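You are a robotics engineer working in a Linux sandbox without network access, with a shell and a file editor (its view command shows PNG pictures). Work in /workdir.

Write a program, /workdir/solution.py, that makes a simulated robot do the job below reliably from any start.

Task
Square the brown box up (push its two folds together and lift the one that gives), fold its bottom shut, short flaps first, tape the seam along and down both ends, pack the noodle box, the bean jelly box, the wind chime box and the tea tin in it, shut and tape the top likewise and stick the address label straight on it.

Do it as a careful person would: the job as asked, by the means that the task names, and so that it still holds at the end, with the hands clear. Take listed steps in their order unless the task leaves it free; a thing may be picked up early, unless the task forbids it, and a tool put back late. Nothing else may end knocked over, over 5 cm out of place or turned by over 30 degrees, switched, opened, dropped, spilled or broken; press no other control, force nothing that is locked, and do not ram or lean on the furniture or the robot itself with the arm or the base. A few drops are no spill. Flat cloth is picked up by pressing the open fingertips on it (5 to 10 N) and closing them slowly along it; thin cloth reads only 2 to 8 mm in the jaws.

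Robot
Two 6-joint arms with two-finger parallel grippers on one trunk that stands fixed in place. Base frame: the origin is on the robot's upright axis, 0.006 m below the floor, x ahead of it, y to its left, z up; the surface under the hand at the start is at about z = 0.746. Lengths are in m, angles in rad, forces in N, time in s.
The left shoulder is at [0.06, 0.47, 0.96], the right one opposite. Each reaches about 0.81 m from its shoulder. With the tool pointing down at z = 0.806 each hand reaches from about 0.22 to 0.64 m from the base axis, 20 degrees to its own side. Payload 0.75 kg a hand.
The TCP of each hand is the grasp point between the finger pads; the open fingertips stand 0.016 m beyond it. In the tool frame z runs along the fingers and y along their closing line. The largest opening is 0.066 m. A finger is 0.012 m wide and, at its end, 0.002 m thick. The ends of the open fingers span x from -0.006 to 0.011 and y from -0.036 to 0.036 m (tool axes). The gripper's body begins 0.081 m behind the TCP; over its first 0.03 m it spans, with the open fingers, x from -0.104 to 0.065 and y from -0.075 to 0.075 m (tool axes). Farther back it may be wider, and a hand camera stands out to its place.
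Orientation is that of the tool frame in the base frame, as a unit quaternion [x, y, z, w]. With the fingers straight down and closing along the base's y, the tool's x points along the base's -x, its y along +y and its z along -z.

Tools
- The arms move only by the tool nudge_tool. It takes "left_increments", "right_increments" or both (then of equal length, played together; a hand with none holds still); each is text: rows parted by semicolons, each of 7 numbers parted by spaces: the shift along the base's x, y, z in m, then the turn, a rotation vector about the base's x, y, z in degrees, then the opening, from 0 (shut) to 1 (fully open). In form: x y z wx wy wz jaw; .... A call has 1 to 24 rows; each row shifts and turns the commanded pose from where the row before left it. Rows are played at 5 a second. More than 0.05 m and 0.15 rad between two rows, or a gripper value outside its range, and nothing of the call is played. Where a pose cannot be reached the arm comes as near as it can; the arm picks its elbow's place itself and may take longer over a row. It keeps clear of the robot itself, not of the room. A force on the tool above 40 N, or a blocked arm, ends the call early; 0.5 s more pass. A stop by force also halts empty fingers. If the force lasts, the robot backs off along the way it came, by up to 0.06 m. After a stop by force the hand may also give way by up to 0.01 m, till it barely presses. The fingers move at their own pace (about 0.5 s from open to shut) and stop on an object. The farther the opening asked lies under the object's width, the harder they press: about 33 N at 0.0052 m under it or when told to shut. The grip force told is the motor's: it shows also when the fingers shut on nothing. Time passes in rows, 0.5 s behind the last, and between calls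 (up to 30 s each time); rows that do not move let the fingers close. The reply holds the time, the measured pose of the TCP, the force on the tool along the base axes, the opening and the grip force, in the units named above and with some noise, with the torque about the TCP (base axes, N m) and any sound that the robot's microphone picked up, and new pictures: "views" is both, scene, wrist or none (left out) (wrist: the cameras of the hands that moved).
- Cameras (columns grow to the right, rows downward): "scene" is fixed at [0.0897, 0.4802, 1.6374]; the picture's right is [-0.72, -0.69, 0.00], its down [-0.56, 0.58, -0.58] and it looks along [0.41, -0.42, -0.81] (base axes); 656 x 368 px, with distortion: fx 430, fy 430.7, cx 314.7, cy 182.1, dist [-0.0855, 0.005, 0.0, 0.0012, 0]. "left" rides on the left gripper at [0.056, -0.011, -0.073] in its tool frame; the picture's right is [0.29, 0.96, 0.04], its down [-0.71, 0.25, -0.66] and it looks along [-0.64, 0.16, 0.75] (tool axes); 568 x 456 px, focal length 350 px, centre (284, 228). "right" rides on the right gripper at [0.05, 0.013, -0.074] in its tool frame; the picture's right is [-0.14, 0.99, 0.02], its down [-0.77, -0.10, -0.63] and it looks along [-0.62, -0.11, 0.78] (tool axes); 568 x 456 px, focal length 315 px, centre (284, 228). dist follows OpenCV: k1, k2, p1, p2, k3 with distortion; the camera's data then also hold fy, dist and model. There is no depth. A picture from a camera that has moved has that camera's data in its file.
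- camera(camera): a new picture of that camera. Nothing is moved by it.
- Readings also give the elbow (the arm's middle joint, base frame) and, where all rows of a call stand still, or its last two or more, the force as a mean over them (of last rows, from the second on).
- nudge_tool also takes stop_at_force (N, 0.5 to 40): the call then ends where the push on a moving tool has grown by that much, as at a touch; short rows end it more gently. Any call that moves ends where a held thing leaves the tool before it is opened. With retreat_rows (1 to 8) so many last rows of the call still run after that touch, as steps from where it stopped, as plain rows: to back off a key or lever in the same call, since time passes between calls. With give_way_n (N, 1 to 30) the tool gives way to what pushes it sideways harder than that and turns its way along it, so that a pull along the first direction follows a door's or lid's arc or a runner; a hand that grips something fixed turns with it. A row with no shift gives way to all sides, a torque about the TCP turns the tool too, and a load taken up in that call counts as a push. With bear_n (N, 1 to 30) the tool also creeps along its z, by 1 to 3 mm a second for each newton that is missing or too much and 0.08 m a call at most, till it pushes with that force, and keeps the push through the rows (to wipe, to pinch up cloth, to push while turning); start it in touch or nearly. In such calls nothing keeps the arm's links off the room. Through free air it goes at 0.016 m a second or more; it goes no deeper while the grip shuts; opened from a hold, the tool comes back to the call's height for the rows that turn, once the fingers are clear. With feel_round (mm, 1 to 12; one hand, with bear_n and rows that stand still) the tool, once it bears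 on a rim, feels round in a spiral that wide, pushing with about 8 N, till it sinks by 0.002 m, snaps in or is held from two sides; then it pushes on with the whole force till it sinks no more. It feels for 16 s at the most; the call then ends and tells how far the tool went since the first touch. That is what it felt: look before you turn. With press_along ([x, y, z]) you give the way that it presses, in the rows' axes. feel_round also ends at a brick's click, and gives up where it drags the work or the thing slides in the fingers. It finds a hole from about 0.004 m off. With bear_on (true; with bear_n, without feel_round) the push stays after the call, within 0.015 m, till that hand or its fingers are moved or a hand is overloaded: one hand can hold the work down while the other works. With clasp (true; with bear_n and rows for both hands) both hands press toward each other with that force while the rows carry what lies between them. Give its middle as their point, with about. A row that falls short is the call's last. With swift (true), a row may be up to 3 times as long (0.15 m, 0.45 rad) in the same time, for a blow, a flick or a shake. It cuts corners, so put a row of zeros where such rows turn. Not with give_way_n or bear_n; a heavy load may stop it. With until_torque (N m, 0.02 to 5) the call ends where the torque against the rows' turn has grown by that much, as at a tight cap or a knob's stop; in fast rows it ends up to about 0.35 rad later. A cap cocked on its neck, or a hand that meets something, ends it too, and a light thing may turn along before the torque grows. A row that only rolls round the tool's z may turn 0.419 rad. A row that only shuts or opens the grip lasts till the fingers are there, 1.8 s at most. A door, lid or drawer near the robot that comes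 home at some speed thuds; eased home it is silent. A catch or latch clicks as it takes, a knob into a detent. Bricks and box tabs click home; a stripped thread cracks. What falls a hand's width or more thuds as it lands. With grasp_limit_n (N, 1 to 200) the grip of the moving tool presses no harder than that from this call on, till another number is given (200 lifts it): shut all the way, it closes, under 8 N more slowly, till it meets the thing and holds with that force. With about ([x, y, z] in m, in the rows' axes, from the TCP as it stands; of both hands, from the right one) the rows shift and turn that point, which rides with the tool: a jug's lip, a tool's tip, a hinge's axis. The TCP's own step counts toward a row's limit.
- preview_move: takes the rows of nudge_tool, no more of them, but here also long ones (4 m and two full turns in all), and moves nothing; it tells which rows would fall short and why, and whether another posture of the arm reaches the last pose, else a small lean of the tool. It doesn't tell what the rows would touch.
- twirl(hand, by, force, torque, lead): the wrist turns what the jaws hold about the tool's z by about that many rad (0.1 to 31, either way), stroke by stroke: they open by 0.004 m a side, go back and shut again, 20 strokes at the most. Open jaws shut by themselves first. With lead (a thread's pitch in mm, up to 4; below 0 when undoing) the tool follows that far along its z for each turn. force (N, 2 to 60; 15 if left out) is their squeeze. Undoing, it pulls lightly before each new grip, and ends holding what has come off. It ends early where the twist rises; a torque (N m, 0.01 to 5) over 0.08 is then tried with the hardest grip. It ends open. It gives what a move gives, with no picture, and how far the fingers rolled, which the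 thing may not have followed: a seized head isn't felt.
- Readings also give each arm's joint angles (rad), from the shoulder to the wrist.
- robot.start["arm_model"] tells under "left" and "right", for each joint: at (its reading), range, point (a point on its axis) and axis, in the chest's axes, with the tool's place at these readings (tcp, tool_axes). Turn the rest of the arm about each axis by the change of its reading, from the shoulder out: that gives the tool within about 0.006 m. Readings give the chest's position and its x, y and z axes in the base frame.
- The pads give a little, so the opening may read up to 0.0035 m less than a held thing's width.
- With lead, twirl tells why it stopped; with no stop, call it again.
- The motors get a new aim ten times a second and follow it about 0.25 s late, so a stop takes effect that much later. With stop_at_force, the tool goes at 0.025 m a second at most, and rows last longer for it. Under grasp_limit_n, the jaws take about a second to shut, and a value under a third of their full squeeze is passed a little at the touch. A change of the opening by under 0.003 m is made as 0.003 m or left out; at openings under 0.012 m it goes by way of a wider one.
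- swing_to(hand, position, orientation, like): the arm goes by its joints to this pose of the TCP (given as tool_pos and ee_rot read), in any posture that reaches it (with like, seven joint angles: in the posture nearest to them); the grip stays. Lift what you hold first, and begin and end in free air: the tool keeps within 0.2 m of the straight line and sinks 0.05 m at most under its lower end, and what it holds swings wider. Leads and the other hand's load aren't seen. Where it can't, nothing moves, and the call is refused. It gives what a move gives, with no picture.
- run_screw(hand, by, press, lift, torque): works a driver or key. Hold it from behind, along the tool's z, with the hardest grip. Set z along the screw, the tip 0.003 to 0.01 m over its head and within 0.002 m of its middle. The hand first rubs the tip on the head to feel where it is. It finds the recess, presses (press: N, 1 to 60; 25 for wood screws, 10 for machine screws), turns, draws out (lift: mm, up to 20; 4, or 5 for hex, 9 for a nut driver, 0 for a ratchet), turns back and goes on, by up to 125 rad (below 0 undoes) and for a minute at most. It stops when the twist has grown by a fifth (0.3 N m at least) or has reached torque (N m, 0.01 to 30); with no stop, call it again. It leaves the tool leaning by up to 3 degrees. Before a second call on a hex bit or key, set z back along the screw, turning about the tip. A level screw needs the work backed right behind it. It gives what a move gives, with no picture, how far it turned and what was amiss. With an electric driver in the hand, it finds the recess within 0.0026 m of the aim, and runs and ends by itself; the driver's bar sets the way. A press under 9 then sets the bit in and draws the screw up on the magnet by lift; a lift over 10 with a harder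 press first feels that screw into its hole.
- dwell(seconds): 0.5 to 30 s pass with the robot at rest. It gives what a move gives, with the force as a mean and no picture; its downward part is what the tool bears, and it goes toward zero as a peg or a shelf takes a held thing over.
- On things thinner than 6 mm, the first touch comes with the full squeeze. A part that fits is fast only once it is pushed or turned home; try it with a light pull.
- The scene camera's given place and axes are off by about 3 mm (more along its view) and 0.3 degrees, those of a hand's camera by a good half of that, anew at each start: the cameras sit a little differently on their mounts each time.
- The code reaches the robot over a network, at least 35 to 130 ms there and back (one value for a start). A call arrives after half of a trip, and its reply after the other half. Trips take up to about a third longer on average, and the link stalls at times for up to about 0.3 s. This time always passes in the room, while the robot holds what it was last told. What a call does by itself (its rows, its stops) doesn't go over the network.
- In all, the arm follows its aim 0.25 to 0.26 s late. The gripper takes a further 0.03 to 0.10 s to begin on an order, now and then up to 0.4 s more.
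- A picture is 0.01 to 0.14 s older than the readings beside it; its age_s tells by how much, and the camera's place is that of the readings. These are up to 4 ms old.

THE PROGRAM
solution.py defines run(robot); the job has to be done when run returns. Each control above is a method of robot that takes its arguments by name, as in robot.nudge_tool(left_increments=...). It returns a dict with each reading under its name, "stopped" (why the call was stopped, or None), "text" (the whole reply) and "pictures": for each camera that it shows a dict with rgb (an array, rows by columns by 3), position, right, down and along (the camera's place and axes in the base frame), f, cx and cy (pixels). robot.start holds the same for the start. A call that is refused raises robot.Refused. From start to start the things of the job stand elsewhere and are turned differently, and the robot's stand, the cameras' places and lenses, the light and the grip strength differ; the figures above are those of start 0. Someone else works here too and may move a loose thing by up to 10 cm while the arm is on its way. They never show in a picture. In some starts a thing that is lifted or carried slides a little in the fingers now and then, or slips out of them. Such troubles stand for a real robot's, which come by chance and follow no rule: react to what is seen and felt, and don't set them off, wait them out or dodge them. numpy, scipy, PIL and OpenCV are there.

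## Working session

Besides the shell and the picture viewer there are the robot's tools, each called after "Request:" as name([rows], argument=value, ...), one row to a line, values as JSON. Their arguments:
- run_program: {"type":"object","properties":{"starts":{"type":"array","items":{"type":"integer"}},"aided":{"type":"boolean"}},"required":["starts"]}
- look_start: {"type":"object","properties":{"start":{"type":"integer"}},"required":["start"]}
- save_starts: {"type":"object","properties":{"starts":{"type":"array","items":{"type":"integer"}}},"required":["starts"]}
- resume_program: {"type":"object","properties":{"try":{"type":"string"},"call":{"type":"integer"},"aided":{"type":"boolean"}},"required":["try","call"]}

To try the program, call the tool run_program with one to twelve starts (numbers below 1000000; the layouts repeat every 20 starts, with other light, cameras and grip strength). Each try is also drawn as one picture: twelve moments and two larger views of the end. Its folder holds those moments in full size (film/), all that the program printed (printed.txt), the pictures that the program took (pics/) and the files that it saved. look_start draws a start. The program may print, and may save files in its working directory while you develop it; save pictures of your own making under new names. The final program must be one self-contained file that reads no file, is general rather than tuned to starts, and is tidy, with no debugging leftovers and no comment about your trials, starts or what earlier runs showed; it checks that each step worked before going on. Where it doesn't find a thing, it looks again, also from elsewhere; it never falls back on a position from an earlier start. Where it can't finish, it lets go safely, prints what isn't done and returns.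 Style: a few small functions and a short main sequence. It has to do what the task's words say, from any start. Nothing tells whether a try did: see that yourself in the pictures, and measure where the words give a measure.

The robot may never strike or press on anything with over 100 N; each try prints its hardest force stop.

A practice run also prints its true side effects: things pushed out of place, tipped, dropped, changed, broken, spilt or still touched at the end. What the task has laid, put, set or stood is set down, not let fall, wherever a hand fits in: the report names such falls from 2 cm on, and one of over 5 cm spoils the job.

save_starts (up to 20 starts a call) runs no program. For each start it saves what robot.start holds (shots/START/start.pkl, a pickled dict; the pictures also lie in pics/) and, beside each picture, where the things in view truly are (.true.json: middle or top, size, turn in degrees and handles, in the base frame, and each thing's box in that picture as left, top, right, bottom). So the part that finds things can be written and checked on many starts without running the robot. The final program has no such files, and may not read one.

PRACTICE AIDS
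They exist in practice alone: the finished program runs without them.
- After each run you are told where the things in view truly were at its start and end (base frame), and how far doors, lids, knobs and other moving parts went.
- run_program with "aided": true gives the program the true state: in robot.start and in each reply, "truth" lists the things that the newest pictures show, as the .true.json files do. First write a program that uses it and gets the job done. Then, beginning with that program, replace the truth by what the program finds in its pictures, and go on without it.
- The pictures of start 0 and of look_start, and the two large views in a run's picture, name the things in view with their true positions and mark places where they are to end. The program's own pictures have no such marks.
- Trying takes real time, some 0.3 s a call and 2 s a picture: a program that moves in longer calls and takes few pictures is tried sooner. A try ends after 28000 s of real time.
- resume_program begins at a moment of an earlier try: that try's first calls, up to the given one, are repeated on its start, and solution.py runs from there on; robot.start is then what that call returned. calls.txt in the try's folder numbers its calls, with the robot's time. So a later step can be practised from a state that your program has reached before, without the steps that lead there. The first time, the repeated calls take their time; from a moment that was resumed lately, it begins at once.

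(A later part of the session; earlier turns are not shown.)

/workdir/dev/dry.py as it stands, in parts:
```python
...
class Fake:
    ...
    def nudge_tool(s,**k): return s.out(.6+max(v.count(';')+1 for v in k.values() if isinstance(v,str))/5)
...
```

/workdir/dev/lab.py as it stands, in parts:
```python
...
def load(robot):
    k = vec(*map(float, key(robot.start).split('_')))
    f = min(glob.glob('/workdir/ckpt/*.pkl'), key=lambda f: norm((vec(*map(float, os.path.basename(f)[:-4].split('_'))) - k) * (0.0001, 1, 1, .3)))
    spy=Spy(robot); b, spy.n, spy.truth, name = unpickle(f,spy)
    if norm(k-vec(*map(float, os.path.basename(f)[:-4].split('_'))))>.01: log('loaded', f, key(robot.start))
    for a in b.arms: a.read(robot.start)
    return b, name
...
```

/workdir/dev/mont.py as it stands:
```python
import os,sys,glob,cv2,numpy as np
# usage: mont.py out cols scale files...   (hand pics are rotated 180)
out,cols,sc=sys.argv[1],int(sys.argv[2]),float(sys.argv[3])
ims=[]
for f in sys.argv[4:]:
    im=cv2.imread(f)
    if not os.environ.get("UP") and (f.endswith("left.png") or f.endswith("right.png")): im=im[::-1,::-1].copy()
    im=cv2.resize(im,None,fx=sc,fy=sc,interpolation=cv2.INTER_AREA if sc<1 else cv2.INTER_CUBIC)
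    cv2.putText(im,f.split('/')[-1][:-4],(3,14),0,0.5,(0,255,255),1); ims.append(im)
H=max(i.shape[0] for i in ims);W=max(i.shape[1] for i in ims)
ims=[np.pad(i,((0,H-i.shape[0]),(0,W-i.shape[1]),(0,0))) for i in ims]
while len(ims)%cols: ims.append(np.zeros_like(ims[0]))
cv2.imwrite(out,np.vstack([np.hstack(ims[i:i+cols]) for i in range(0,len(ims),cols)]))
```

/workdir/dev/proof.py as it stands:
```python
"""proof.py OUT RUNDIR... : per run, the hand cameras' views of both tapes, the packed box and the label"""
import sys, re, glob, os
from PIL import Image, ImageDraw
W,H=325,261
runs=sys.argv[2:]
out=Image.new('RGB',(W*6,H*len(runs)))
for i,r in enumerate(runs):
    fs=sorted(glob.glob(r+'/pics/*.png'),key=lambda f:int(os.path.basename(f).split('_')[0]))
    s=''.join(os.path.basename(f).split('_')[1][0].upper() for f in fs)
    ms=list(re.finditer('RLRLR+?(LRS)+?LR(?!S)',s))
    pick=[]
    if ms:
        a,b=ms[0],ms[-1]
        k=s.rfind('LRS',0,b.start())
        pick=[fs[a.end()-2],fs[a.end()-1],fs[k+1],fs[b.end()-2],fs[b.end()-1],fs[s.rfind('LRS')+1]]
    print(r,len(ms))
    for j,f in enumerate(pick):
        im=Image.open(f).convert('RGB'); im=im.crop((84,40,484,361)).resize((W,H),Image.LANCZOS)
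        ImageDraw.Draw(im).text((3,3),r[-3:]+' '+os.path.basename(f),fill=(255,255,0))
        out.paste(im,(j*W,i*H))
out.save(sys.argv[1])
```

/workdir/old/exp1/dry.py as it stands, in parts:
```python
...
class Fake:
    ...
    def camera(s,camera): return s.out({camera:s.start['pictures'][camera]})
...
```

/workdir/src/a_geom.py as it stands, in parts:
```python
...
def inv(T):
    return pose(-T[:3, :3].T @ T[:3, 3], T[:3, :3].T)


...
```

```bash
cd /workdir && for d in runs/196_*; do echo $d $(ls $d/pics | grep -c png); ls -l --time-style=+%T $d/pics/*.png | sort -k6 | awk '{print $6,$7}' | sed 's/runs.*pics.//' | sed -n '1p;$p' | tr '\n' ' '; ls $d/pics | grep png | sort -n | tail -6 | tr '\n' ' '; ls -l --time-style=+%T $d/printed.txt | awk '{print $5,$6}'; done
```

```text
runs/196_start416 112
00:00:00 000_left.png 00:00:00 559_scene.png 531_right.png 536_right.png 550_right.png 554_left.png 557_right.png 559_scene.png 0 21:42:32
runs/196_start417 104
00:00:00 000_left.png 00:00:00 536_left.png 521_left.png 525_left.png 528_right.png 530_scene.png 533_left.png 536_left.png 0 21:42:31
runs/196_start418 105
00:00:00 000_left.png 00:00:00 530_left.png 515_right.png 519_left.png 522_right.png 524_scene.png 527_left.png 530_left.png 0 21:42:32
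runs/196_start419 110
00:00:00 000_left.png 00:00:00 556_scene.png 526_right.png 532_right.png 548_right.png 551_left.png 554_right.png 556_scene.png 0 21:42:32
```

```bash
cd /workdir && python3 dev/mont.py tmp/m.png 4 0.7 runs/196_start416/pics/559_scene.png runs/196_start417/pics/530_scene.png runs/196_start418/pics/524_scene.png runs/196_start419/pics/556_scene.png runs/196_start416/pics/554_left.png runs/196_start417/pics/536_left.png runs/196_start418/pics/530_left.png runs/196_start419/pics/551_left.png
```

```text
(no output)
```

View /workdir/tmp/m.png

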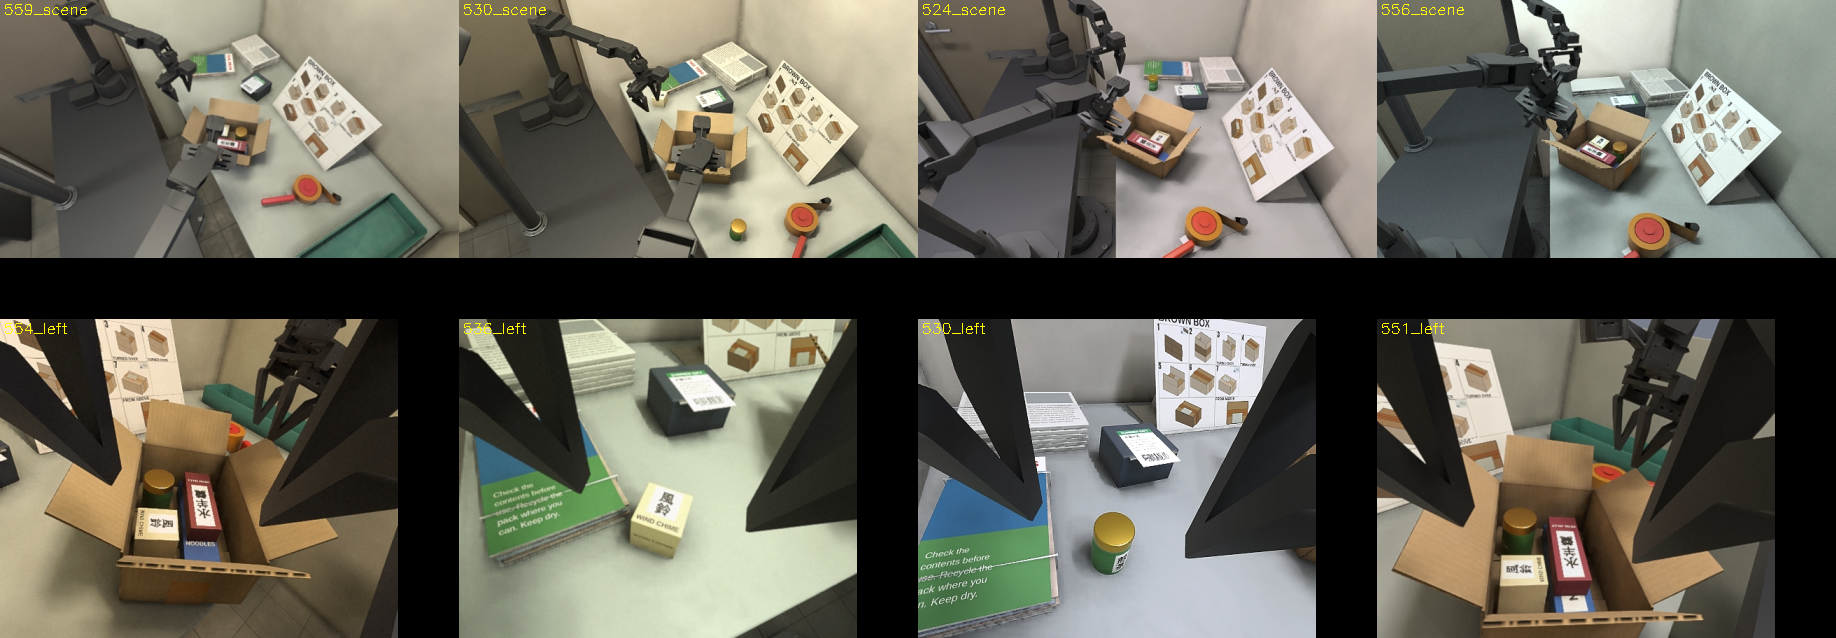

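Request:
run_program(starts=[436,437,438,439])

```text
start 436: the program ran to its end; ended at 1339 s after 682 calls; force stops 0; side effects: none; picture: runs/197_start436/film.png
truly, at the start (base frame, m): brown box middle [0.486, -0.022, 0.739], turned -100.0 degrees; noodle box middle [0.514, 0.217, 0.754], turned -97.0 degrees; brown box inside top [0.442, -0.014, 0.821], turned -100.0 degrees; bean jelly box middle [0.412, 0.313, 0.753], turned 148.0 degrees; wind chime box middle [0.56, 0.319, 0.766], turned 140.0 degrees; tea tin middle [0.379, -0.332, 0.772], turned -89.0 degrees; address label middle [0.709, 0.203, 0.813], turned -74.0 degrees; brown box back bottom flap middle [0.367, -0.163, 0.749], turned to 0.0 degrees (shut 90.0, open 0.0); brown box left bottom flap middle [0.406, 0.028, 0.746], turned to 0.0 degrees (shut 90.0, open 0.0); brown box front bottom flap middle [0.396, -0.005, 0.739], turned to 0.0 degrees (shut 90.0, open 0.0); brown box left wall middle [0.492, 0.013, 0.746], turned to 2.0 degrees (shut 90.0, open 0.0); brown box back wall middle [0.457, -0.179, 0.749], turned to 178.0 degrees (shut 90.0, open 0.0); magazine bundle middle [0.603, 0.488, 0.755], turned -112.0 degrees; label feeder middle [0.734, 0.21, 0.775], turned -74.0 degrees; brown box left top flap middle [0.578, -0.003, 0.746], turned to 0.0 degrees (shut 90.0, open 0.0); brown box back top flap middle [0.547, -0.196, 0.749], turned to 0.0 degrees (shut 90.0, open 0.0)
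truly, at the end (base frame, m): brown box middle [0.505, 0.039, 0.79], turned -38.0 degrees; address label middle [0.432, -0.048, 0.842], turned -128.0 degrees; magazine bundle middle [0.603, 0.488, 0.755], turned -112.0 degrees
truly, parts that move: brown box back bottom flap turns from 90 (shut) to 0 (open) degrees: 0 at the start, -0.2 to 90.3 on the way, 90 at the end; brown box left bottom flap turns from 90 (shut) to 0 (open) degrees: 0 at the start, 0 to 147.6 on the way, 89.7 at the end; brown box front bottom flap turns from 90 (shut) to 0 (open) degrees: 0 at the start, -0.4 to 90.3 on the way, 90 at the end; brown box left wall turns from 90 (shut) to 0 (open) degrees: 2 at the start, 2 to 135 on the way, 92.1 at the end; brown box back wall turns from 90 (shut) to 0 (open) degrees: 178 at the start, 45 to 178 on the way, 87.9 at the end; brown box left top flap turns from 90 (shut) to 0 (open) degrees: 0 at the start, -66.4 to 103.2 on the way, 89.9 at the end; brown box back top flap turns from 90 (shut) to 0 (open) degrees: 0 at the start, -86.8 to 90.4 on the way, 90.2 at the end; brown box front top flap turns from 90 (shut) to 0 (open) degrees: 0 at the start, -95 to 90.3 on the way, 90.2 at the end

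start 437: the program ran to its end; ended at 1481 s after 722 calls; force stops 0; side effects: none; picture: runs/197_start437/film.png
truly, at the start (base frame, m): brown box middle [0.391, 0.125, 0.749], turned -82.0 degrees; noodle box middle [0.587, 0.335, 0.764], turned -83.0 degrees; brown box inside top [0.346, 0.119, 0.831], turned -82.0 degrees; bean jelly box middle [0.644, 0.081, 0.763], turned 93.0 degrees; wind chime box middle [0.384, 0.363, 0.775], turned -61.0 degrees; tea tin middle [0.397, -0.217, 0.781], turned 1.0 degrees; address label middle [0.623, 0.207, 0.823], turned -97.0 degrees; brown box back bottom flap middle [0.322, -0.046, 0.759], turned to 0.0 degrees (shut 90.0, open 0.0); brown box back wall middle [0.412, -0.034, 0.759], turned to 178.0 degrees (shut 90.0, open 0.0); brown box back top flap middle [0.503, -0.021, 0.759], turned to 0.0 degrees (shut 90.0, open 0.0); brown box front bottom flap middle [0.3, 0.112, 0.749], turned to 0.0 degrees (shut 90.0, open 0.0); brown box left bottom flap middle [0.299, 0.148, 0.756], turned to 0.0 degrees (shut 90.0, open 0.0); brown box left wall middle [0.386, 0.159, 0.756], turned to 2.0 degrees (shut 90.0, open 0.0); brown box front top flap middle [0.481, 0.137, 0.749], turned to 0.0 degrees (shut 90.0, open 0.0); brown box left top flap middle [0.473, 0.171, 0.756], turned to 0.0 degrees (shut 90.0, open 0.0); label feeder middle [0.649, 0.204, 0.785], turned -97.0 degrees
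truly, at the end (base frame, m): brown box middle [0.473, 0.033, 0.8], turned -37.0 degrees; address label middle [0.402, -0.056, 0.853], turned -127.0 degrees; red tape gun middle [0.558, -0.448, 0.777], turned 28.0 degrees; magazine bundle middle [0.609, 0.471, 0.764], turned -89.0 degrees
truly, parts that move: brown box back bottom flap turns from 90 (shut) to 0 (open) degrees: 0 at the start, 0 to 90.3 on the way, 90 at the end; brown box back wall turns from 90 (shut) to 0 (open) degrees: 178 at the start, 45 to 178 on the way, 87.8 at the end; brown box back top flap turns from 90 (shut) to 0 (open) degrees: 0 at the start, -87.8 to 90.5 on the way, 90.2 at the end; brown box front bottom flap turns from 90 (shut) to 0 (open) degrees: 0 at the start, -0.5 to 90.3 on the way, 90 at the end; brown box left bottom flap turns from 90 (shut) to 0 (open) degrees: 0 at the start, 0 to 147.7 on the way, 89.7 at the end; brown box left wall turns from 90 (shut) to 0 (open) degrees: 2 at the start, 2 to 135 on the way, 92.2 at the end; brown box front top flap turns from 90 (shut) to 0 (open) degrees: 0 at the start, -90.1 to 90.3 on the way, 90.2 at the end; brown box left top flap turns from 90 (shut) to 0 (open) degrees: 0 at the start, -64.7 to 102.8 on the way, 89.9 at the end

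start 438: the program ran to its end; ended at 1399 s after 668 calls; force stops 0; side effects: none; picture: runs/197_start438/film.png
truly, at the start (base frame, m): brown box middle [0.492, 0.039, 0.736], turned -91.0 degrees; noodle box middle [0.456, 0.201, 0.751], turned -101.0 degrees; brown box inside top [0.448, 0.04, 0.817], turned -91.0 degrees; bean jelly box middle [0.432, 0.292, 0.75], turned -82.0 degrees; wind chime box middle [0.36, -0.302, 0.763], turned 153.0 degrees; tea tin middle [0.499, 0.396, 0.769], turned -79.0 degrees; address label middle [0.646, 0.267, 0.809], turned -91.0 degrees; label feeder middle [0.672, 0.266, 0.771], turned -91.0 degrees; brown box left bottom flap middle [0.405, 0.076, 0.742], turned to 0.0 degrees (shut 90.0, open 0.0); brown box back bottom flap middle [0.398, -0.119, 0.745], turned to 0.0 degrees (shut 90.0, open 0.0); brown box left wall middle [0.493, 0.074, 0.742], turned to 2.0 degrees (shut 90.0, open 0.0); magazine bundle middle [0.596, 0.529, 0.751], turned -98.0 degrees; brown box front bottom flap middle [0.401, 0.041, 0.736], turned to 0.0 degrees (shut 90.0, open 0.0); brown box left top flap middle [0.58, 0.073, 0.742], turned to 0.0 degrees (shut 90.0, open 0.0); brown box back wall middle [0.49, -0.121, 0.745], turned to 178.0 degrees (shut 90.0, open 0.0); brown box front top flap middle [0.584, 0.038, 0.736], turned to 0.0 degrees (shut 90.0, open 0.0)
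truly, at the end (base frame, m): brown box middle [0.492, 0.051, 0.786], turned -36.0 degrees; address label middle [0.423, -0.038, 0.839], turned -126.0 degrees; red tape gun middle [0.545, -0.381, 0.763], turned 33.0 degrees
truly, parts that move: brown box left bottom flap turns from 90 (shut) to 0 (open) degrees: 0 at the start, 0 to 147.9 on the way, 89.7 at the end; brown box back bottom flap turns from 90 (shut) to 0 (open) degrees: 0 at the start, 0 to 90.3 on the way, 90 at the end; brown box left wall turns from 90 (shut) to 0 (open) degrees: 2 at the start, 2 to 135 on the way, 92.1 at the end; brown box front bottom flap turns from 90 (shut) to 0 (open) degrees: 0 at the start, -0.8 to 90.3 on the way, 90 at the end; brown box left top flap turns from 90 (shut) to 0 (open) degrees: 0 at the start, -65 to 101.5 on the way, 89.7 at the end; brown box back wall turns from 90 (shut) to 0 (open) degrees: 178 at the start, 45 to 178 on the way, 87.9 at the end; brown box front top flap turns from 90 (shut) to 0 (open) degrees: 0 at the start, -91.1 to 90.3 on the way, 89.9 at the end; brown box back top flap turns from 90 (shut) to 0 (open) degrees: 0 at the start, -85.4 to 90.5 on the way, 89.8 at the end

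start 439: the program ran to its end; ended at 1351 s after 681 calls; force stops 0; side effects: none; picture: runs/197_start439/film.png
truly, at the start (base frame, m): brown box middle [0.409, 0.058, 0.737], turned -84.0 degrees; noodle box middle [0.474, 0.418, 0.751], turned 100.0 degrees; brown box inside top [0.365, 0.054, 0.819], turned -84.0 degrees; bean jelly box middle [0.222, 0.46, 0.75], turned -173.0 degrees; wind chime box middle [0.298, 0.264, 0.762], turned -18.0 degrees; tea tin middle [0.319, -0.286, 0.77], turned -88.0 degrees; address label middle [0.536, 0.302, 0.81], turned -84.0 degrees; brown box back bottom flap middle [0.334, -0.11, 0.746], turned to 0.0 degrees (shut 90.0, open 0.0); brown box back wall middle [0.425, -0.101, 0.746], turned to 178.0 degrees (shut 90.0, open 0.0); brown box front bottom flap middle [0.318, 0.049, 0.737], turned to 0.0 degrees (shut 90.0, open 0.0); brown box right bottom flap middle [0.341, -0.145, 0.74], turned to -0.0 degrees (shut 90.0, open 0.0); brown box left bottom flap middle [0.319, 0.085, 0.744], turned to 0.0 degrees (shut 90.0, open 0.0); brown box right wall middle [0.428, -0.136, 0.74], turned to 2.0 degrees (shut 90.0, open 0.0); brown box left wall middle [0.406, 0.093, 0.744], turned to 2.0 degrees (shut 90.0, open 0.0); brown box back top flap middle [0.516, -0.092, 0.746], turned to 0.0 degrees (shut 90.0, open 0.0); label feeder middle [0.562, 0.304, 0.773], turned -84.0 degrees
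truly, at the end (base frame, m): brown box middle [0.469, 0.039, 0.787], turned -35.0 degrees; address label middle [0.399, -0.054, 0.84], turned -125.0 degrees; magazine bundle middle [0.426, 0.566, 0.752], turned 96.0 degrees; red tape gun middle [0.487, -0.363, 0.764], turned 24.0 degrees
truly, parts that move: brown box back bottom flap turns from 90 (shut) to 0 (open) degrees: 0 at the start, 0 to 90.3 on the way, 90 at the end; brown box back wall turns from 90 (shut) to 0 (open) degrees: 178 at the start, 45 to 178 on the way, 87.9 at the end; brown box front bottom flap turns from 90 (shut) to 0 (open) degrees: 0 at the start, -0.7 to 90.3 on the way, 90 at the end; brown box right bottom flap turns from 90 (shut) to 0 (open) degrees: -0 at the start, -0 to 147.5 on the way, 89.7 at the end; brown box left bottom flap turns from 90 (shut) to 0 (open) degrees: 0 at the start, 0 to 147.8 on the way, 89.7 at the end; brown box right wall turns from 90 (shut) to 0 (open) degrees: 2 at the start, 2 to 135 on the way, 92.1 at the end; brown box left wall turns from 90 (shut) to 0 (open) degrees: 2 at the start, 2 to 135 on the way, 92.1 at the end; brown box back top flap turns from 90 (shut) to 0 (open) degrees: 0 at the start, -89.6 to 90.5 on the way, 90.2 at the end
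```

```bash
cd /workdir && wc -c runs/197_*/printed.txt | tail -1; python3 dev/proof.py tmp/proof197.png runs/197_start*
```

```text
0 total
runs/197_start436 2
runs/197_start437 2
runs/197_start438 2
runs/197_start439 2
```

View /workdir/tmp/proof197.png

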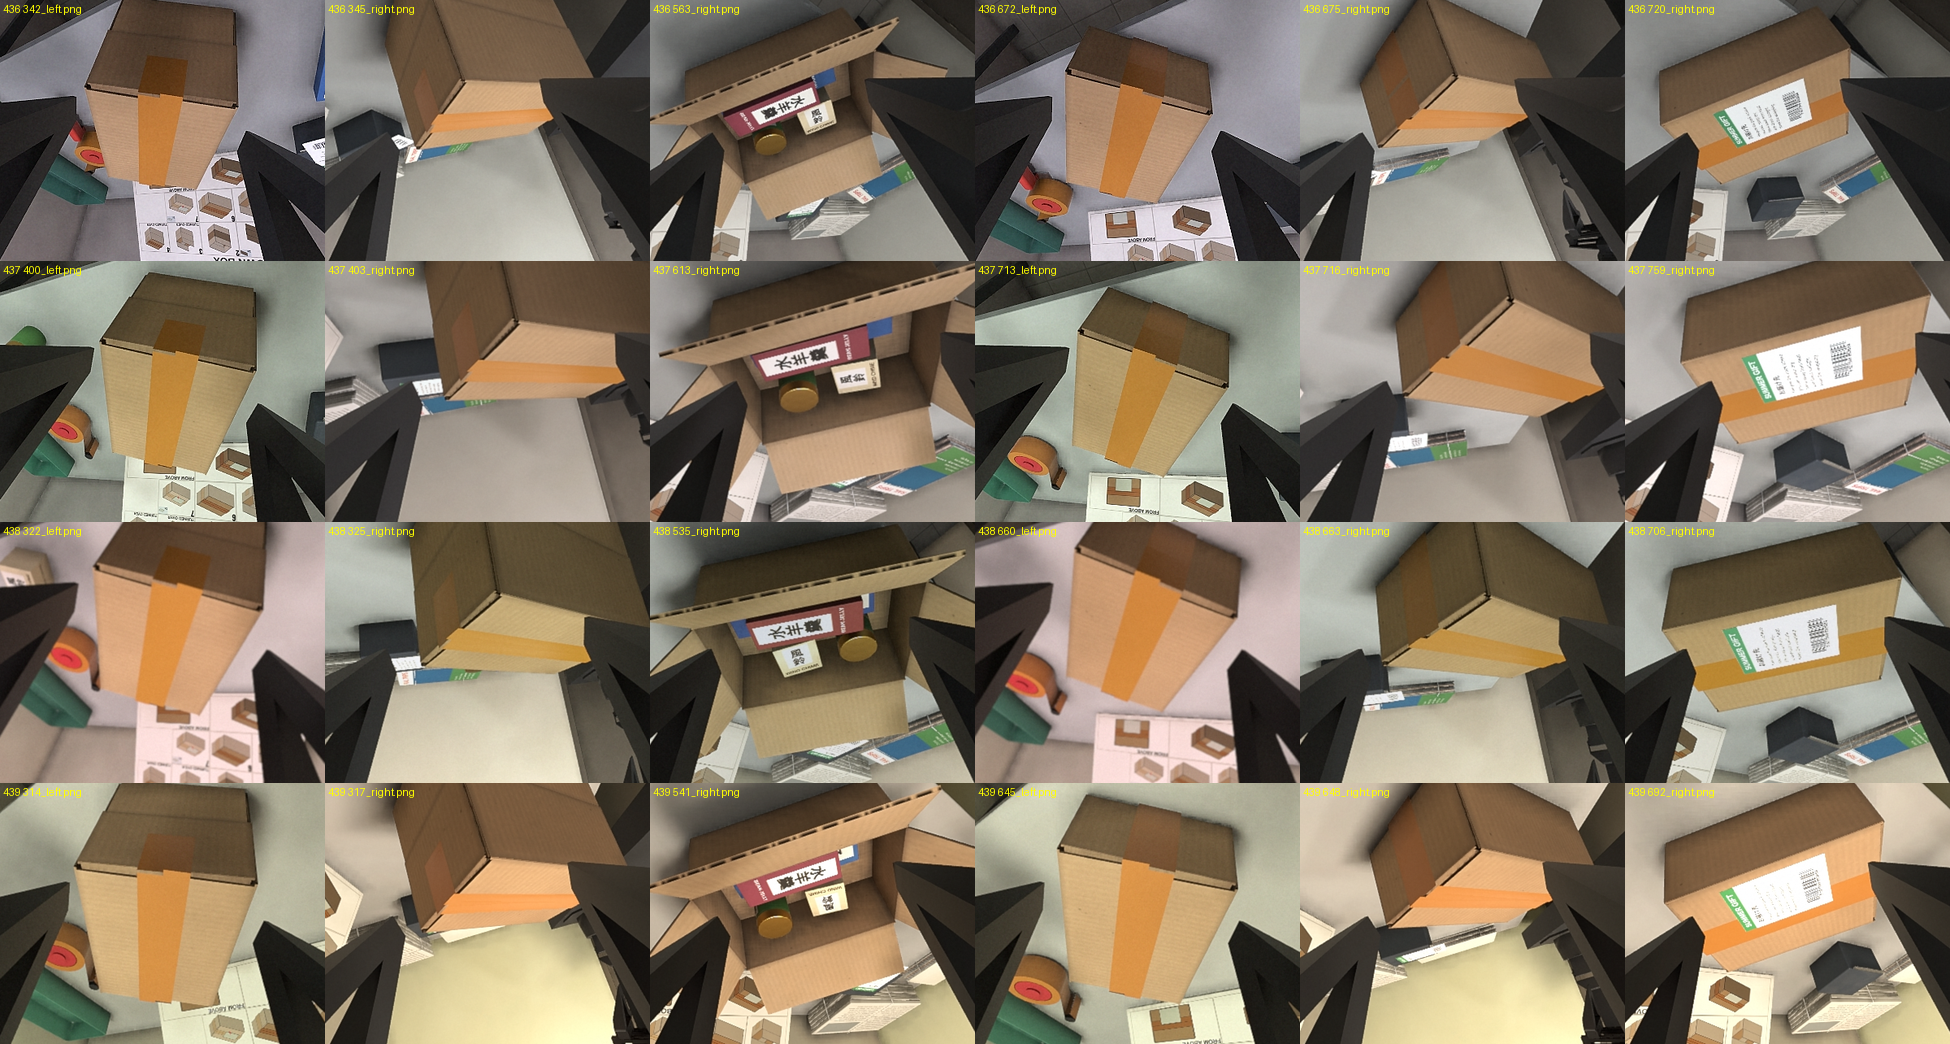

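```bash
cd /workdir && cp solution.py old/solution_193.py && cat > solution.py <<'EOF'
import numpy as np
from scipy.spatial.transform import Rotation
def run(robot):
    s=robot.start
    print(s['stopped'], s['text'][:900])
    R=Rotation.from_quat(s['right_ee_rot']).as_matrix(); p=np.array(s['right_tool_pos'])
    print(R.round(2), p)
    for c in ('right','scene'):
        r=robot.camera(camera=c)
        for t in r['truth']:
            if 'gun' in t['name']:
                print(c,{k:t[k] for k in ('name','centre','yaw','tilt','handles','size') if k in t}, 'in hand',((np.array([t['centre']]+t.get('handles',[]))-p)@R).round(3).tolist())
    for j in (0.5,0.42,0.35,0.0):
        r=robot.nudge_tool(right_increments=f"0 0 0 0 0 0 {j};0 0 0 0 0 0 {j}",views='wrist')
        print(j,r['stopped'],r['right_tool_pos'],r['right_contact_force'],r['right_torque'],r['right_gripper_width'],r['right_grasp_force'])
EOF
grep -n "GUN\b\|HANDLE\|ROLL\b" src/d_things.py | cut -c1-220
```

```text
135:HANDLE = span(BASE, (-0.1524, -0.0267, 0.0153), (-0.0236, -0.0073, 0.0427))
137:ROLL = span(BASE, (-0.017, -0.045, 0.005), (0.091, 0.063, 0.054), DRUM)
141:GUN = Kind("tape gun", either(RED, ORANGE), yaws=range(0, 360, 6), spins=(180, 0), force=200, weight=4.7,
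142:           enough=0.45, marks=[(HUB, RED), (HANDLE, RED)], body=lambda size: [ROLL, HANDLE, NECK], openings=lambda size: [0.046],
143:           bulk=lambda size: [ROLL, ROLLER, NOSE, HANDLE], hold=lambda size: vec(-0.033, -0.017, 0.021), other_holds=(-0.05,))
```

Request:
resume_program(try="193_start402", call=206, aided=true)

```text
start 402: the program ran to its end; ended at 363 s after 6 calls; force stops 0; side effects: gift gun is still touched; picture: runs/198_start402/film.png
truly, at the start (base frame, m): noodle box middle [0.429, 0.162, 0.75], turned -95.0 degrees; brown box inside top [0.446, 0.001, 0.817], turned -111.0 degrees; bean jelly box middle [0.382, 0.294, 0.749], turned 29.0 degrees; wind chime box middle [0.638, 0.335, 0.762], turned 141.0 degrees; tea tin middle [0.292, -0.268, 0.768], turned -104.0 degrees; address label middle [0.606, 0.189, 0.808], turned -100.0 degrees; brown box back bottom flap middle [0.345, -0.132, 0.745], turned to 0.0 degrees (shut 90.0, open 0.0); brown box back wall middle [0.431, -0.164, 0.745], turned to 178.0 degrees (shut 90.0, open 0.0); brown box left bottom flap middle [0.418, 0.049, 0.742], turned to 0.0 degrees (shut 90.0, open 0.0); brown box front bottom flap middle [0.402, 0.017, 0.735], turned to 0.0 degrees (shut 90.0, open 0.0); brown box back top flap middle [0.516, -0.197, 0.745], turned to 0.0 degrees (shut 90.0, open 0.0); label feeder middle [0.631, 0.185, 0.771], turned -100.0 degrees; brown box left wall middle [0.5, 0.018, 0.742], turned to 2.0 degrees (shut 90.0, open 0.0)
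truly, at the end (base frame, m): noodle box middle [0.495, 0.279, 0.75], turned -7.0 degrees; brown box inside top [0.384, -0.102, 0.817], turned -89.0 degrees; bean jelly box middle [0.382, 0.294, 0.749], turned 29.0 degrees; wind chime box middle [0.638, 0.335, 0.762], turned 141.0 degrees; address label middle [0.606, 0.189, 0.808], turned -100.0 degrees; red tape gun middle [0.522, -0.442, 0.762], turned -21.0 degrees; brown box back top flap middle [0.521, -0.26, 0.745], turned to 0.0 degrees (shut 90.0, open 0.0); brown box back wall middle [0.43, -0.261, 0.745], turned to 178.0 degrees (shut 90.0, open 0.0); recycling crate middle [0.545, -0.662, 0.766], turned -97.0 degrees; brown box back bottom flap middle [0.339, -0.262, 0.744], turned to 0.5 degrees (shut 90.0, open 0.0); brown box front top flap middle [0.52, -0.101, 0.735], turned to 0.0 degrees (shut 90.0, open 0.0); brown box front bottom flap middle [0.337, -0.102, 0.735], turned to -0.0 degrees (shut 90.0, open 0.0); brown box left top flap middle [0.515, -0.065, 0.742], turned to 0.0 degrees (shut 90.0, open 0.0); brown box left wall middle [0.428, -0.066, 0.742], turned to 2.0 degrees (shut 90.0, open 0.0); brown box left bottom flap middle [0.34, -0.067, 0.741], turned to 0.4 degrees (shut 90.0, open 0.0); box leaflet middle [0.819, -0.159, 0.866], turned -92.0 degrees
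truly, parts that move: brown box back bottom flap turns from 90 (shut) to 0 (open) degrees: 0 at the start, 0 to 0.5 on the way, 0.5 at the end; brown box back wall turns from 90 (shut) to 0 (open) degrees: 178 at the start, 178 to 178 on the way, 178 at the end; brown box left bottom flap turns from 90 (shut) to 0 (open) degrees: 0 at the start, 0 to 0.5 on the way, 0.4 at the end; brown box front bottom flap turns from 90 (shut) to 0 (open) degrees: 0 at the start, 0 to 0 on the way, -0 at the end; brown box back top flap turns from 90 (shut) to 0 (open) degrees: 0 at the start, 0 to 0 on the way, 0 at the end; brown box left wall turns from 90 (shut) to 0 (open) degrees: 2 at the start, 2 to 2 on the way, 2 at the end; brown box left top flap turns from 90 (shut) to 0 (open) degrees: 0 at the start, 0 to 0 on the way, 0 at the end; brown box front top flap turns from 90 (shut) to 0 (open) degrees: 0 at the start, 0 to 0 on the way, 0 at the end
None clock: 352.0
left_tool_pos: [0.3185, 0.4962, 1.1095]
left_ee_rot: [-0.056, 0.997, -0.011, 0.058]
left_contact_force: [10.7, 0.9, 5.4]
left_torque: [-0.02, -0.34, 0.0]
left_gripper_width: 0.066
left_grasp_force: 0.1
left_joint angles: [-0.124, -0.391, 0.0, 1.803, 0.03, 1.616, -0.009]
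left_elbow: [0.001, 0.4629, 1.2602]
right_tool_pos: [0.4957, -0.444, 0.7924]
right_ee_rot: [0.158, 0.986, -0.009, 0.051]
right_contact_force: [-6.5, -1.5, 34.0]
right_torque: [0.61, 0.32, 0.12]
right_gripper_width: 0.0452
right_grasp_force: 0.0
right_joint angles: [0.079, 0.503, 0.0, 1.812, -0.061, 0.733, 0.438]
right_elbow: [0.2559, -0.455, 1.194]
right joints allow a turn about the tool's z of: [2.618, -3.491]
chest position: [-0.0005, 0.0002, 0.9599]
chest axes: [[1.0, 0.0, 0.0007], [0.0, 1.0, -0.0004], [-0.0007, 0.0004, 1.0]]
[[-0.94  0.31  0.1 ]
 [ 0.31  0.95 -0.03]
 [-0.1  -0.   -0.99]] [ 0.4957 -0.444   0.7924]
right {'name': 'red tape gun', 'centre': [0.522, -0.439, 0.762], 'yaw': -22.0, 'tilt': 0, 'handles': [[0.429, -0.42, 0.762]], 'size': [0.307, 0.125, 0.058]} in hand [[-0.02, 0.013, 0.033], [0.074, 0.002, 0.023]]
scene {'name': 'red tape gun', 'centre': [0.522, -0.439, 0.762], 'yaw': -22.0, 'tilt': 0, 'handles': [[0.429, -0.42, 0.762]], 'size': [0.307, 0.125, 0.058]} in hand [[-0.02, 0.013, 0.033], [0.074, 0.002, 0.023]]
0.5 None [0.4969, -0.442, 0.7924] [-8.3, 1.0, 30.9] [0.34, 0.38, -0.04] 0.0347 5.4
0.42 None [0.4971, -0.4425, 0.7923] [-4.4, -0.1, 32.8] [0.36, 0.47, -0.09] 0.0337 17.8
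0.35 None [0.4859, -0.444, 0.7688] [4.0, 0.6, 5.1] [0.0, 0.4, -0.08] 0.0238 0.8
0.0 None [0.4858, -0.4441, 0.7687] [0.9, 0.4, 5.2] [-0.46, 0.08, -0.03] 0.0218 33.1
```

```bash
cd /workdir && cp old/solution_193.py solution.py; d=$(ls -d runs/198_* | tail -1); cat $d/printed.txt; ls $d/pics | grep png; sed -n 95,152p src/d_things.py
```

```text
None clock: 352.0
left_tool_pos: [0.3185, 0.4962, 1.1095]
left_ee_rot: [-0.056, 0.997, -0.011, 0.058]
left_contact_force: [10.7, 0.9, 5.4]
left_torque: [-0.02, -0.34, 0.0]
left_gripper_width: 0.066
left_grasp_force: 0.1
left_joint angles: [-0.124, -0.391, 0.0, 1.803, 0.03, 1.616, -0.009]
left_elbow: [0.001, 0.4629, 1.2602]
right_tool_pos: [0.4957, -0.444, 0.7924]
right_ee_rot: [0.158, 0.986, -0.009, 0.051]
right_contact_force: [-6.5, -1.5, 34.0]
right_torque: [0.61, 0.32, 0.12]
right_gripper_width: 0.0452
right_grasp_force: 0.0
right_joint angles: [0.079, 0.503, 0.0, 1.812, -0.061, 0.733, 0.438]
right_elbow: [0.2559, -0.455, 1.194]
right joints allow a turn about the tool's z of: [2.618, -3.491]
chest position: [-0.0005, 0.0002, 0.9599]
chest axes: [[1.0, 0.0, 0.0007], [0.0, 1.0, -0.0004], [-0.0007, 0.0004, 1.0]]
[[-0.94  0.31  0.1 ]
 [ 0.31  0.95 -0.03]
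 [-0.1  -0.   -0.99]] [ 0.4957 -0.444   0.7924]
right {'name': 'red tape gun', 'centre': [0.522, -0.439, 0.762], 'yaw': -22.0, 'tilt': 0, 'handles': [[0.429, -0.42, 0.762]], 'size': [0.307, 0.125, 0.058]} in hand [[-0.02, 0.013, 0.033], [0.074, 0.002, 0.023]]
scene {'name': 'red tape gun', 'centre': [0.522, -0.439, 0.762], 'yaw': -22.0, 'tilt': 0, 'handles': [[0.429, -0.42, 0.762]], 'size': [0.307, 0.125, 0.058]} in hand [[-0.02, 0.013, 0.033], [0.074, 0.002, 0.023]]
0.5 None [0.4969, -0.442, 0.7924] [-8.3, 1.0, 30.9] [0.34, 0.38, -0.04] 0.0347 5.4
0.42 None [0.4971, -0.4425, 0.7923] [-4.4, -0.1, 32.8] [0.36, 0.47, -0.09] 0.0337 17.8
0.35 None [0.4859, -0.444, 0.7688] [4.0, 0.6, 5.1] [0.0, 0.4, -0.08] 0.0238 0.8
0.0 None [0.4858, -0.4441, 0.7687] [0.9, 0.4, 5.2] [-0.46, 0.08, -0.03] 0.0218 33.1
243_right.png
244_scene.png
245_right.png
246_right.png
247_right.png
248_right.png
    def openings(self, size):
        return [min(size[1] + play, OPEN) for play in (0.015, 0.009)]


class Thing(namedtuple("Thing", "kind T size")):
    def blocks(self):
        return [block.moved(self.T) for block in self.kind.bulk(self.size)]

    def body(self):
        return [block.moved(self.T) for block in self.kind.body(self.size)]

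    def moved(self, T):
        return self._replace(T=T @ self.T)

    def changed(self, change):
        """The thing shifted along x and y, turned about x, y and z and grown by so much, with its foot as high as before."""
        T = shift(*change[:2], 0) @ pose(self.T[:3, 3], rot(np.radians(change[2:5])) @ self.T[:3, :3])
        thing = Thing(self.kind, T, self.size + change[5:])
        return thing.moved(shift(0, 0, self.foot() - thing.foot())) if change[2:4].any() else thing

    def foot(self):
        return min(block.corners[:, 2].min() for block in self.blocks())

    def lying(self):
        return self._replace(T=level(*self.T[:3, 3], yaw_of(self.T)))


def patch(width, height, shape=CUBE):
    return Block(shift(0, 0, height), vec(width, width, 0), shape)


NOODLES = Kind("noodle box", BLUE, size=vec(0.17, 0.05, 0.032), other_holds=(-0.033, 0.033))
JELLY = Kind("bean jelly box", WINE, size=vec(0.125, 0.044, 0.03), other_holds=(-0.033, 0.033))
CHIME = Kind("wind chime box", either(CREAM, white), size=vec(0.055, 0.055, 0.054), spins=(0, 90, 180, 270),
             yaws=range(0, 90, 5), marks=[(patch(0.054, 0.02), filled(CREAM)), (patch(0.024, 0.054), printed)], merged=False,
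             body=lambda size: [Block(shift(0, 0, size[2] / 2), size), Block(shift(0, 0, size[2]), size * (1, 1, 0))])
TIN = Kind("tea tin", either(GREEN, GOLD), size=vec(0.05, 0.05, 0.07), spins=range(0, 360, 30), yaws=(0,), enough=0.45, leans=95,
           marks=[(patch(0.05, 0.015, DRUM), filled(GREEN)), (patch(0.05, 0.066, DRUM), filled(GOLD))])
GOODS = (NOODLES, JELLY, CHIME, TIN)

HANDLE = span(BASE, (-0.1524, -0.0267, 0.0153), (-0.0236, -0.0073, 0.0427))
NECK = span(BASE, (-0.08, -0.0267, 0.0153), (-0.0236, -0.0073, 0.0427))  # the part of the handle that is in view from close by
ROLL = span(BASE, (-0.017, -0.045, 0.005), (0.091, 0.063, 0.054), DRUM)
HUB = span(BASE, (-0.001, -0.029, 0.054), (0.075, 0.047, 0.055), DRUM)
ROLLER = span(BASE, (0.1295, -0.0625, 0.003), (0.1535, -0.0385, 0.055), DRUM)
NOSE = span(BASE, (0.06, -0.055, 0.0), (0.14, -0.015, 0.055))
GUN = Kind("tape gun", either(RED, ORANGE), yaws=range(0, 360, 6), spins=(180, 0), force=200, weight=4.7,
           enough=0.45, marks=[(HUB, RED), (HANDLE, RED)], body=lambda size: [ROLL, HANDLE, NECK], openings=lambda size: [0.046],
           bulk=lambda size: [ROLL, ROLLER, NOSE, HANDLE], hold=lambda size: vec(-0.033, -0.017, 0.021), other_holds=(-0.05,))

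SHEET = span(BASE, (-0.038, -0.057, 0.075), (0.038, 0.057, 0.0755))
HEADER = span(BASE, (-0.038, 0.037, 0.075), (0.038, 0.057, 0.075))
FEEDER = span(BASE, (-0.06, -0.033, 0), (0.06, 0.085, 0.075))
OVERHANG = span(BASE, (-0.04, -0.059, 0.02), (0.04, 0, 0.076))
LABEL = Kind("address label", either(white, MINT), yaws=range(0, 360, 6), body=lambda size: [SHEET], enough=0.5,
             marks=[(SHEET, either(white, MINT)), (HEADER, MINT), (FEEDER, filled(dark))], bulk=lambda size: [OVERHANG, FEEDER])
```

```bash
cd /workdir; cmp solution.py runs/197_start439/solution.py && echo "solution.py is the tested one"; P=runs/198_start402/pics; python3 dev/mont.py tmp/m.png 3 1.1 $P/243_right.png $P/246_right.png $P/248_right.png; sed -n 70,96p src/d_things.py
```

```text
solution.py is the tested one
    force, weight, merged = 12, 1.0, True
    enough = 0.62  # so much of its outline has to agree with the pictures
    leans = 40  # how far it may lean after a fall
    other_holds = (0,)  # how far along it may be taken where its usual hold is hard to get at

    def __init__(self, name, colour, **traits):
        self.__dict__.update(name=name, colour=colour, **traits)

    def bulk(self, size):
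        """The room that it takes up."""
        return [Block(shift(0, 0, size[2] / 2), size, CUBE if len(self.yaws) > 1 else DRUM)]

    def body(self, size):
        """The parts whose outline, in its colour, tells exactly where it is."""
        return self.bulk(size)

    @cached_property
    def marks(self):
        """The parts, with their colours, that tell it from other things."""
        return [(self.bulk(self.size)[0], filled(self.colour))]

    def hold(self, size):
        """Where the fingertips take it."""
        return vec(0, 0, size[2] - 0.018)

    def openings(self, size):
        return [min(size[1] + play, OPEN) for play in (0.015, 0.009)]
```

View /workdir/tmp/m.png

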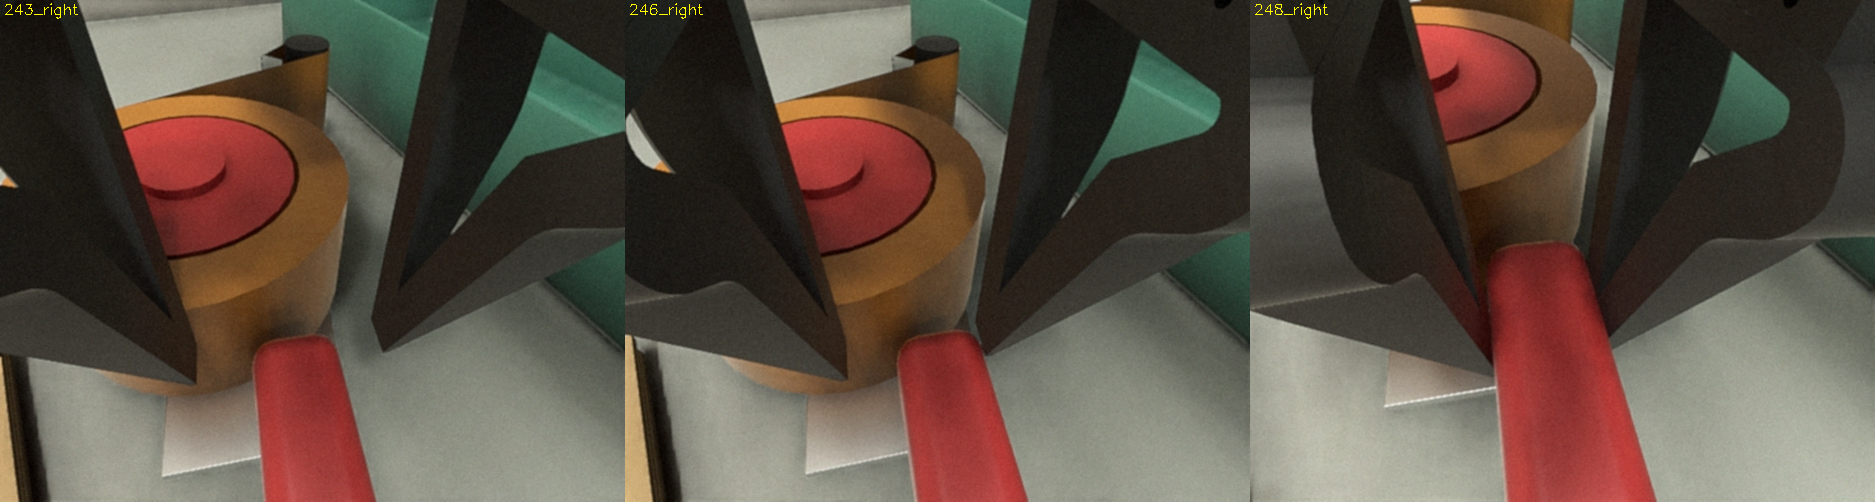

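```bash
cd /workdir && grep -n "pitches" src/*.py | cut -c1-200; python3 - <<'EOF'
import json, numpy as np
from scipy.spatial.transform import Rotation
def cam(n):
    d=json.load(open(f'runs/198_start402/pics/{n}_right.json'))
    T=np.eye(4); T[:3,:3]=np.array([d['right'],d['down'],d['along']]).T; T[:3,3]=d['position']; return T
tool=np.eye(4); tool[:3,:3]=Rotation.from_quat([0.158,0.986,-0.009,0.051]).as_matrix(); tool[:3,3]=[0.4957,-0.444,0.7924]
M=np.linalg.inv(cam(243))@tool
G=np.eye(4); G[:3,:3]=Rotation.from_euler('z',-22,degrees=True).as_matrix(); G[:3,3]=[0.522,-0.439,0.733]
for n in (243,246,247,248):
    T=np.linalg.inv(G)@cam(n)@M
    print(n,'fingers along',T[:3,2].round(2),'tips in gun frame',(T@[0.003,0,0.016,1])[:3].round(4))
EOF
```

```text
src/d_things.py:69:    pitches = (0, 10, -10, 20, -20, 15, 25, 30, -30, 38, 45, 52, 60)  # and how it may lean
src/f_hands.py:112:                          spin=kind.spins, pitch=kind.pitches, roll=rolls, along=holds, move=moves)
243 fingers along [ 0.1   0.01 -0.99] tips in gun frame [-0.0238 -0.0146  0.0432]
246 fingers along [ 0.11  0.01 -0.99] tips in gun frame [-0.0233 -0.0123  0.0433]
247 fingers along [ 0.06 -0.02 -1.  ] tips in gun frame [-0.034  -0.0187  0.0195]
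248 fingers along [ 0.06 -0.01 -1.  ] tips in gun frame [-0.0338 -0.0188  0.0195]
```

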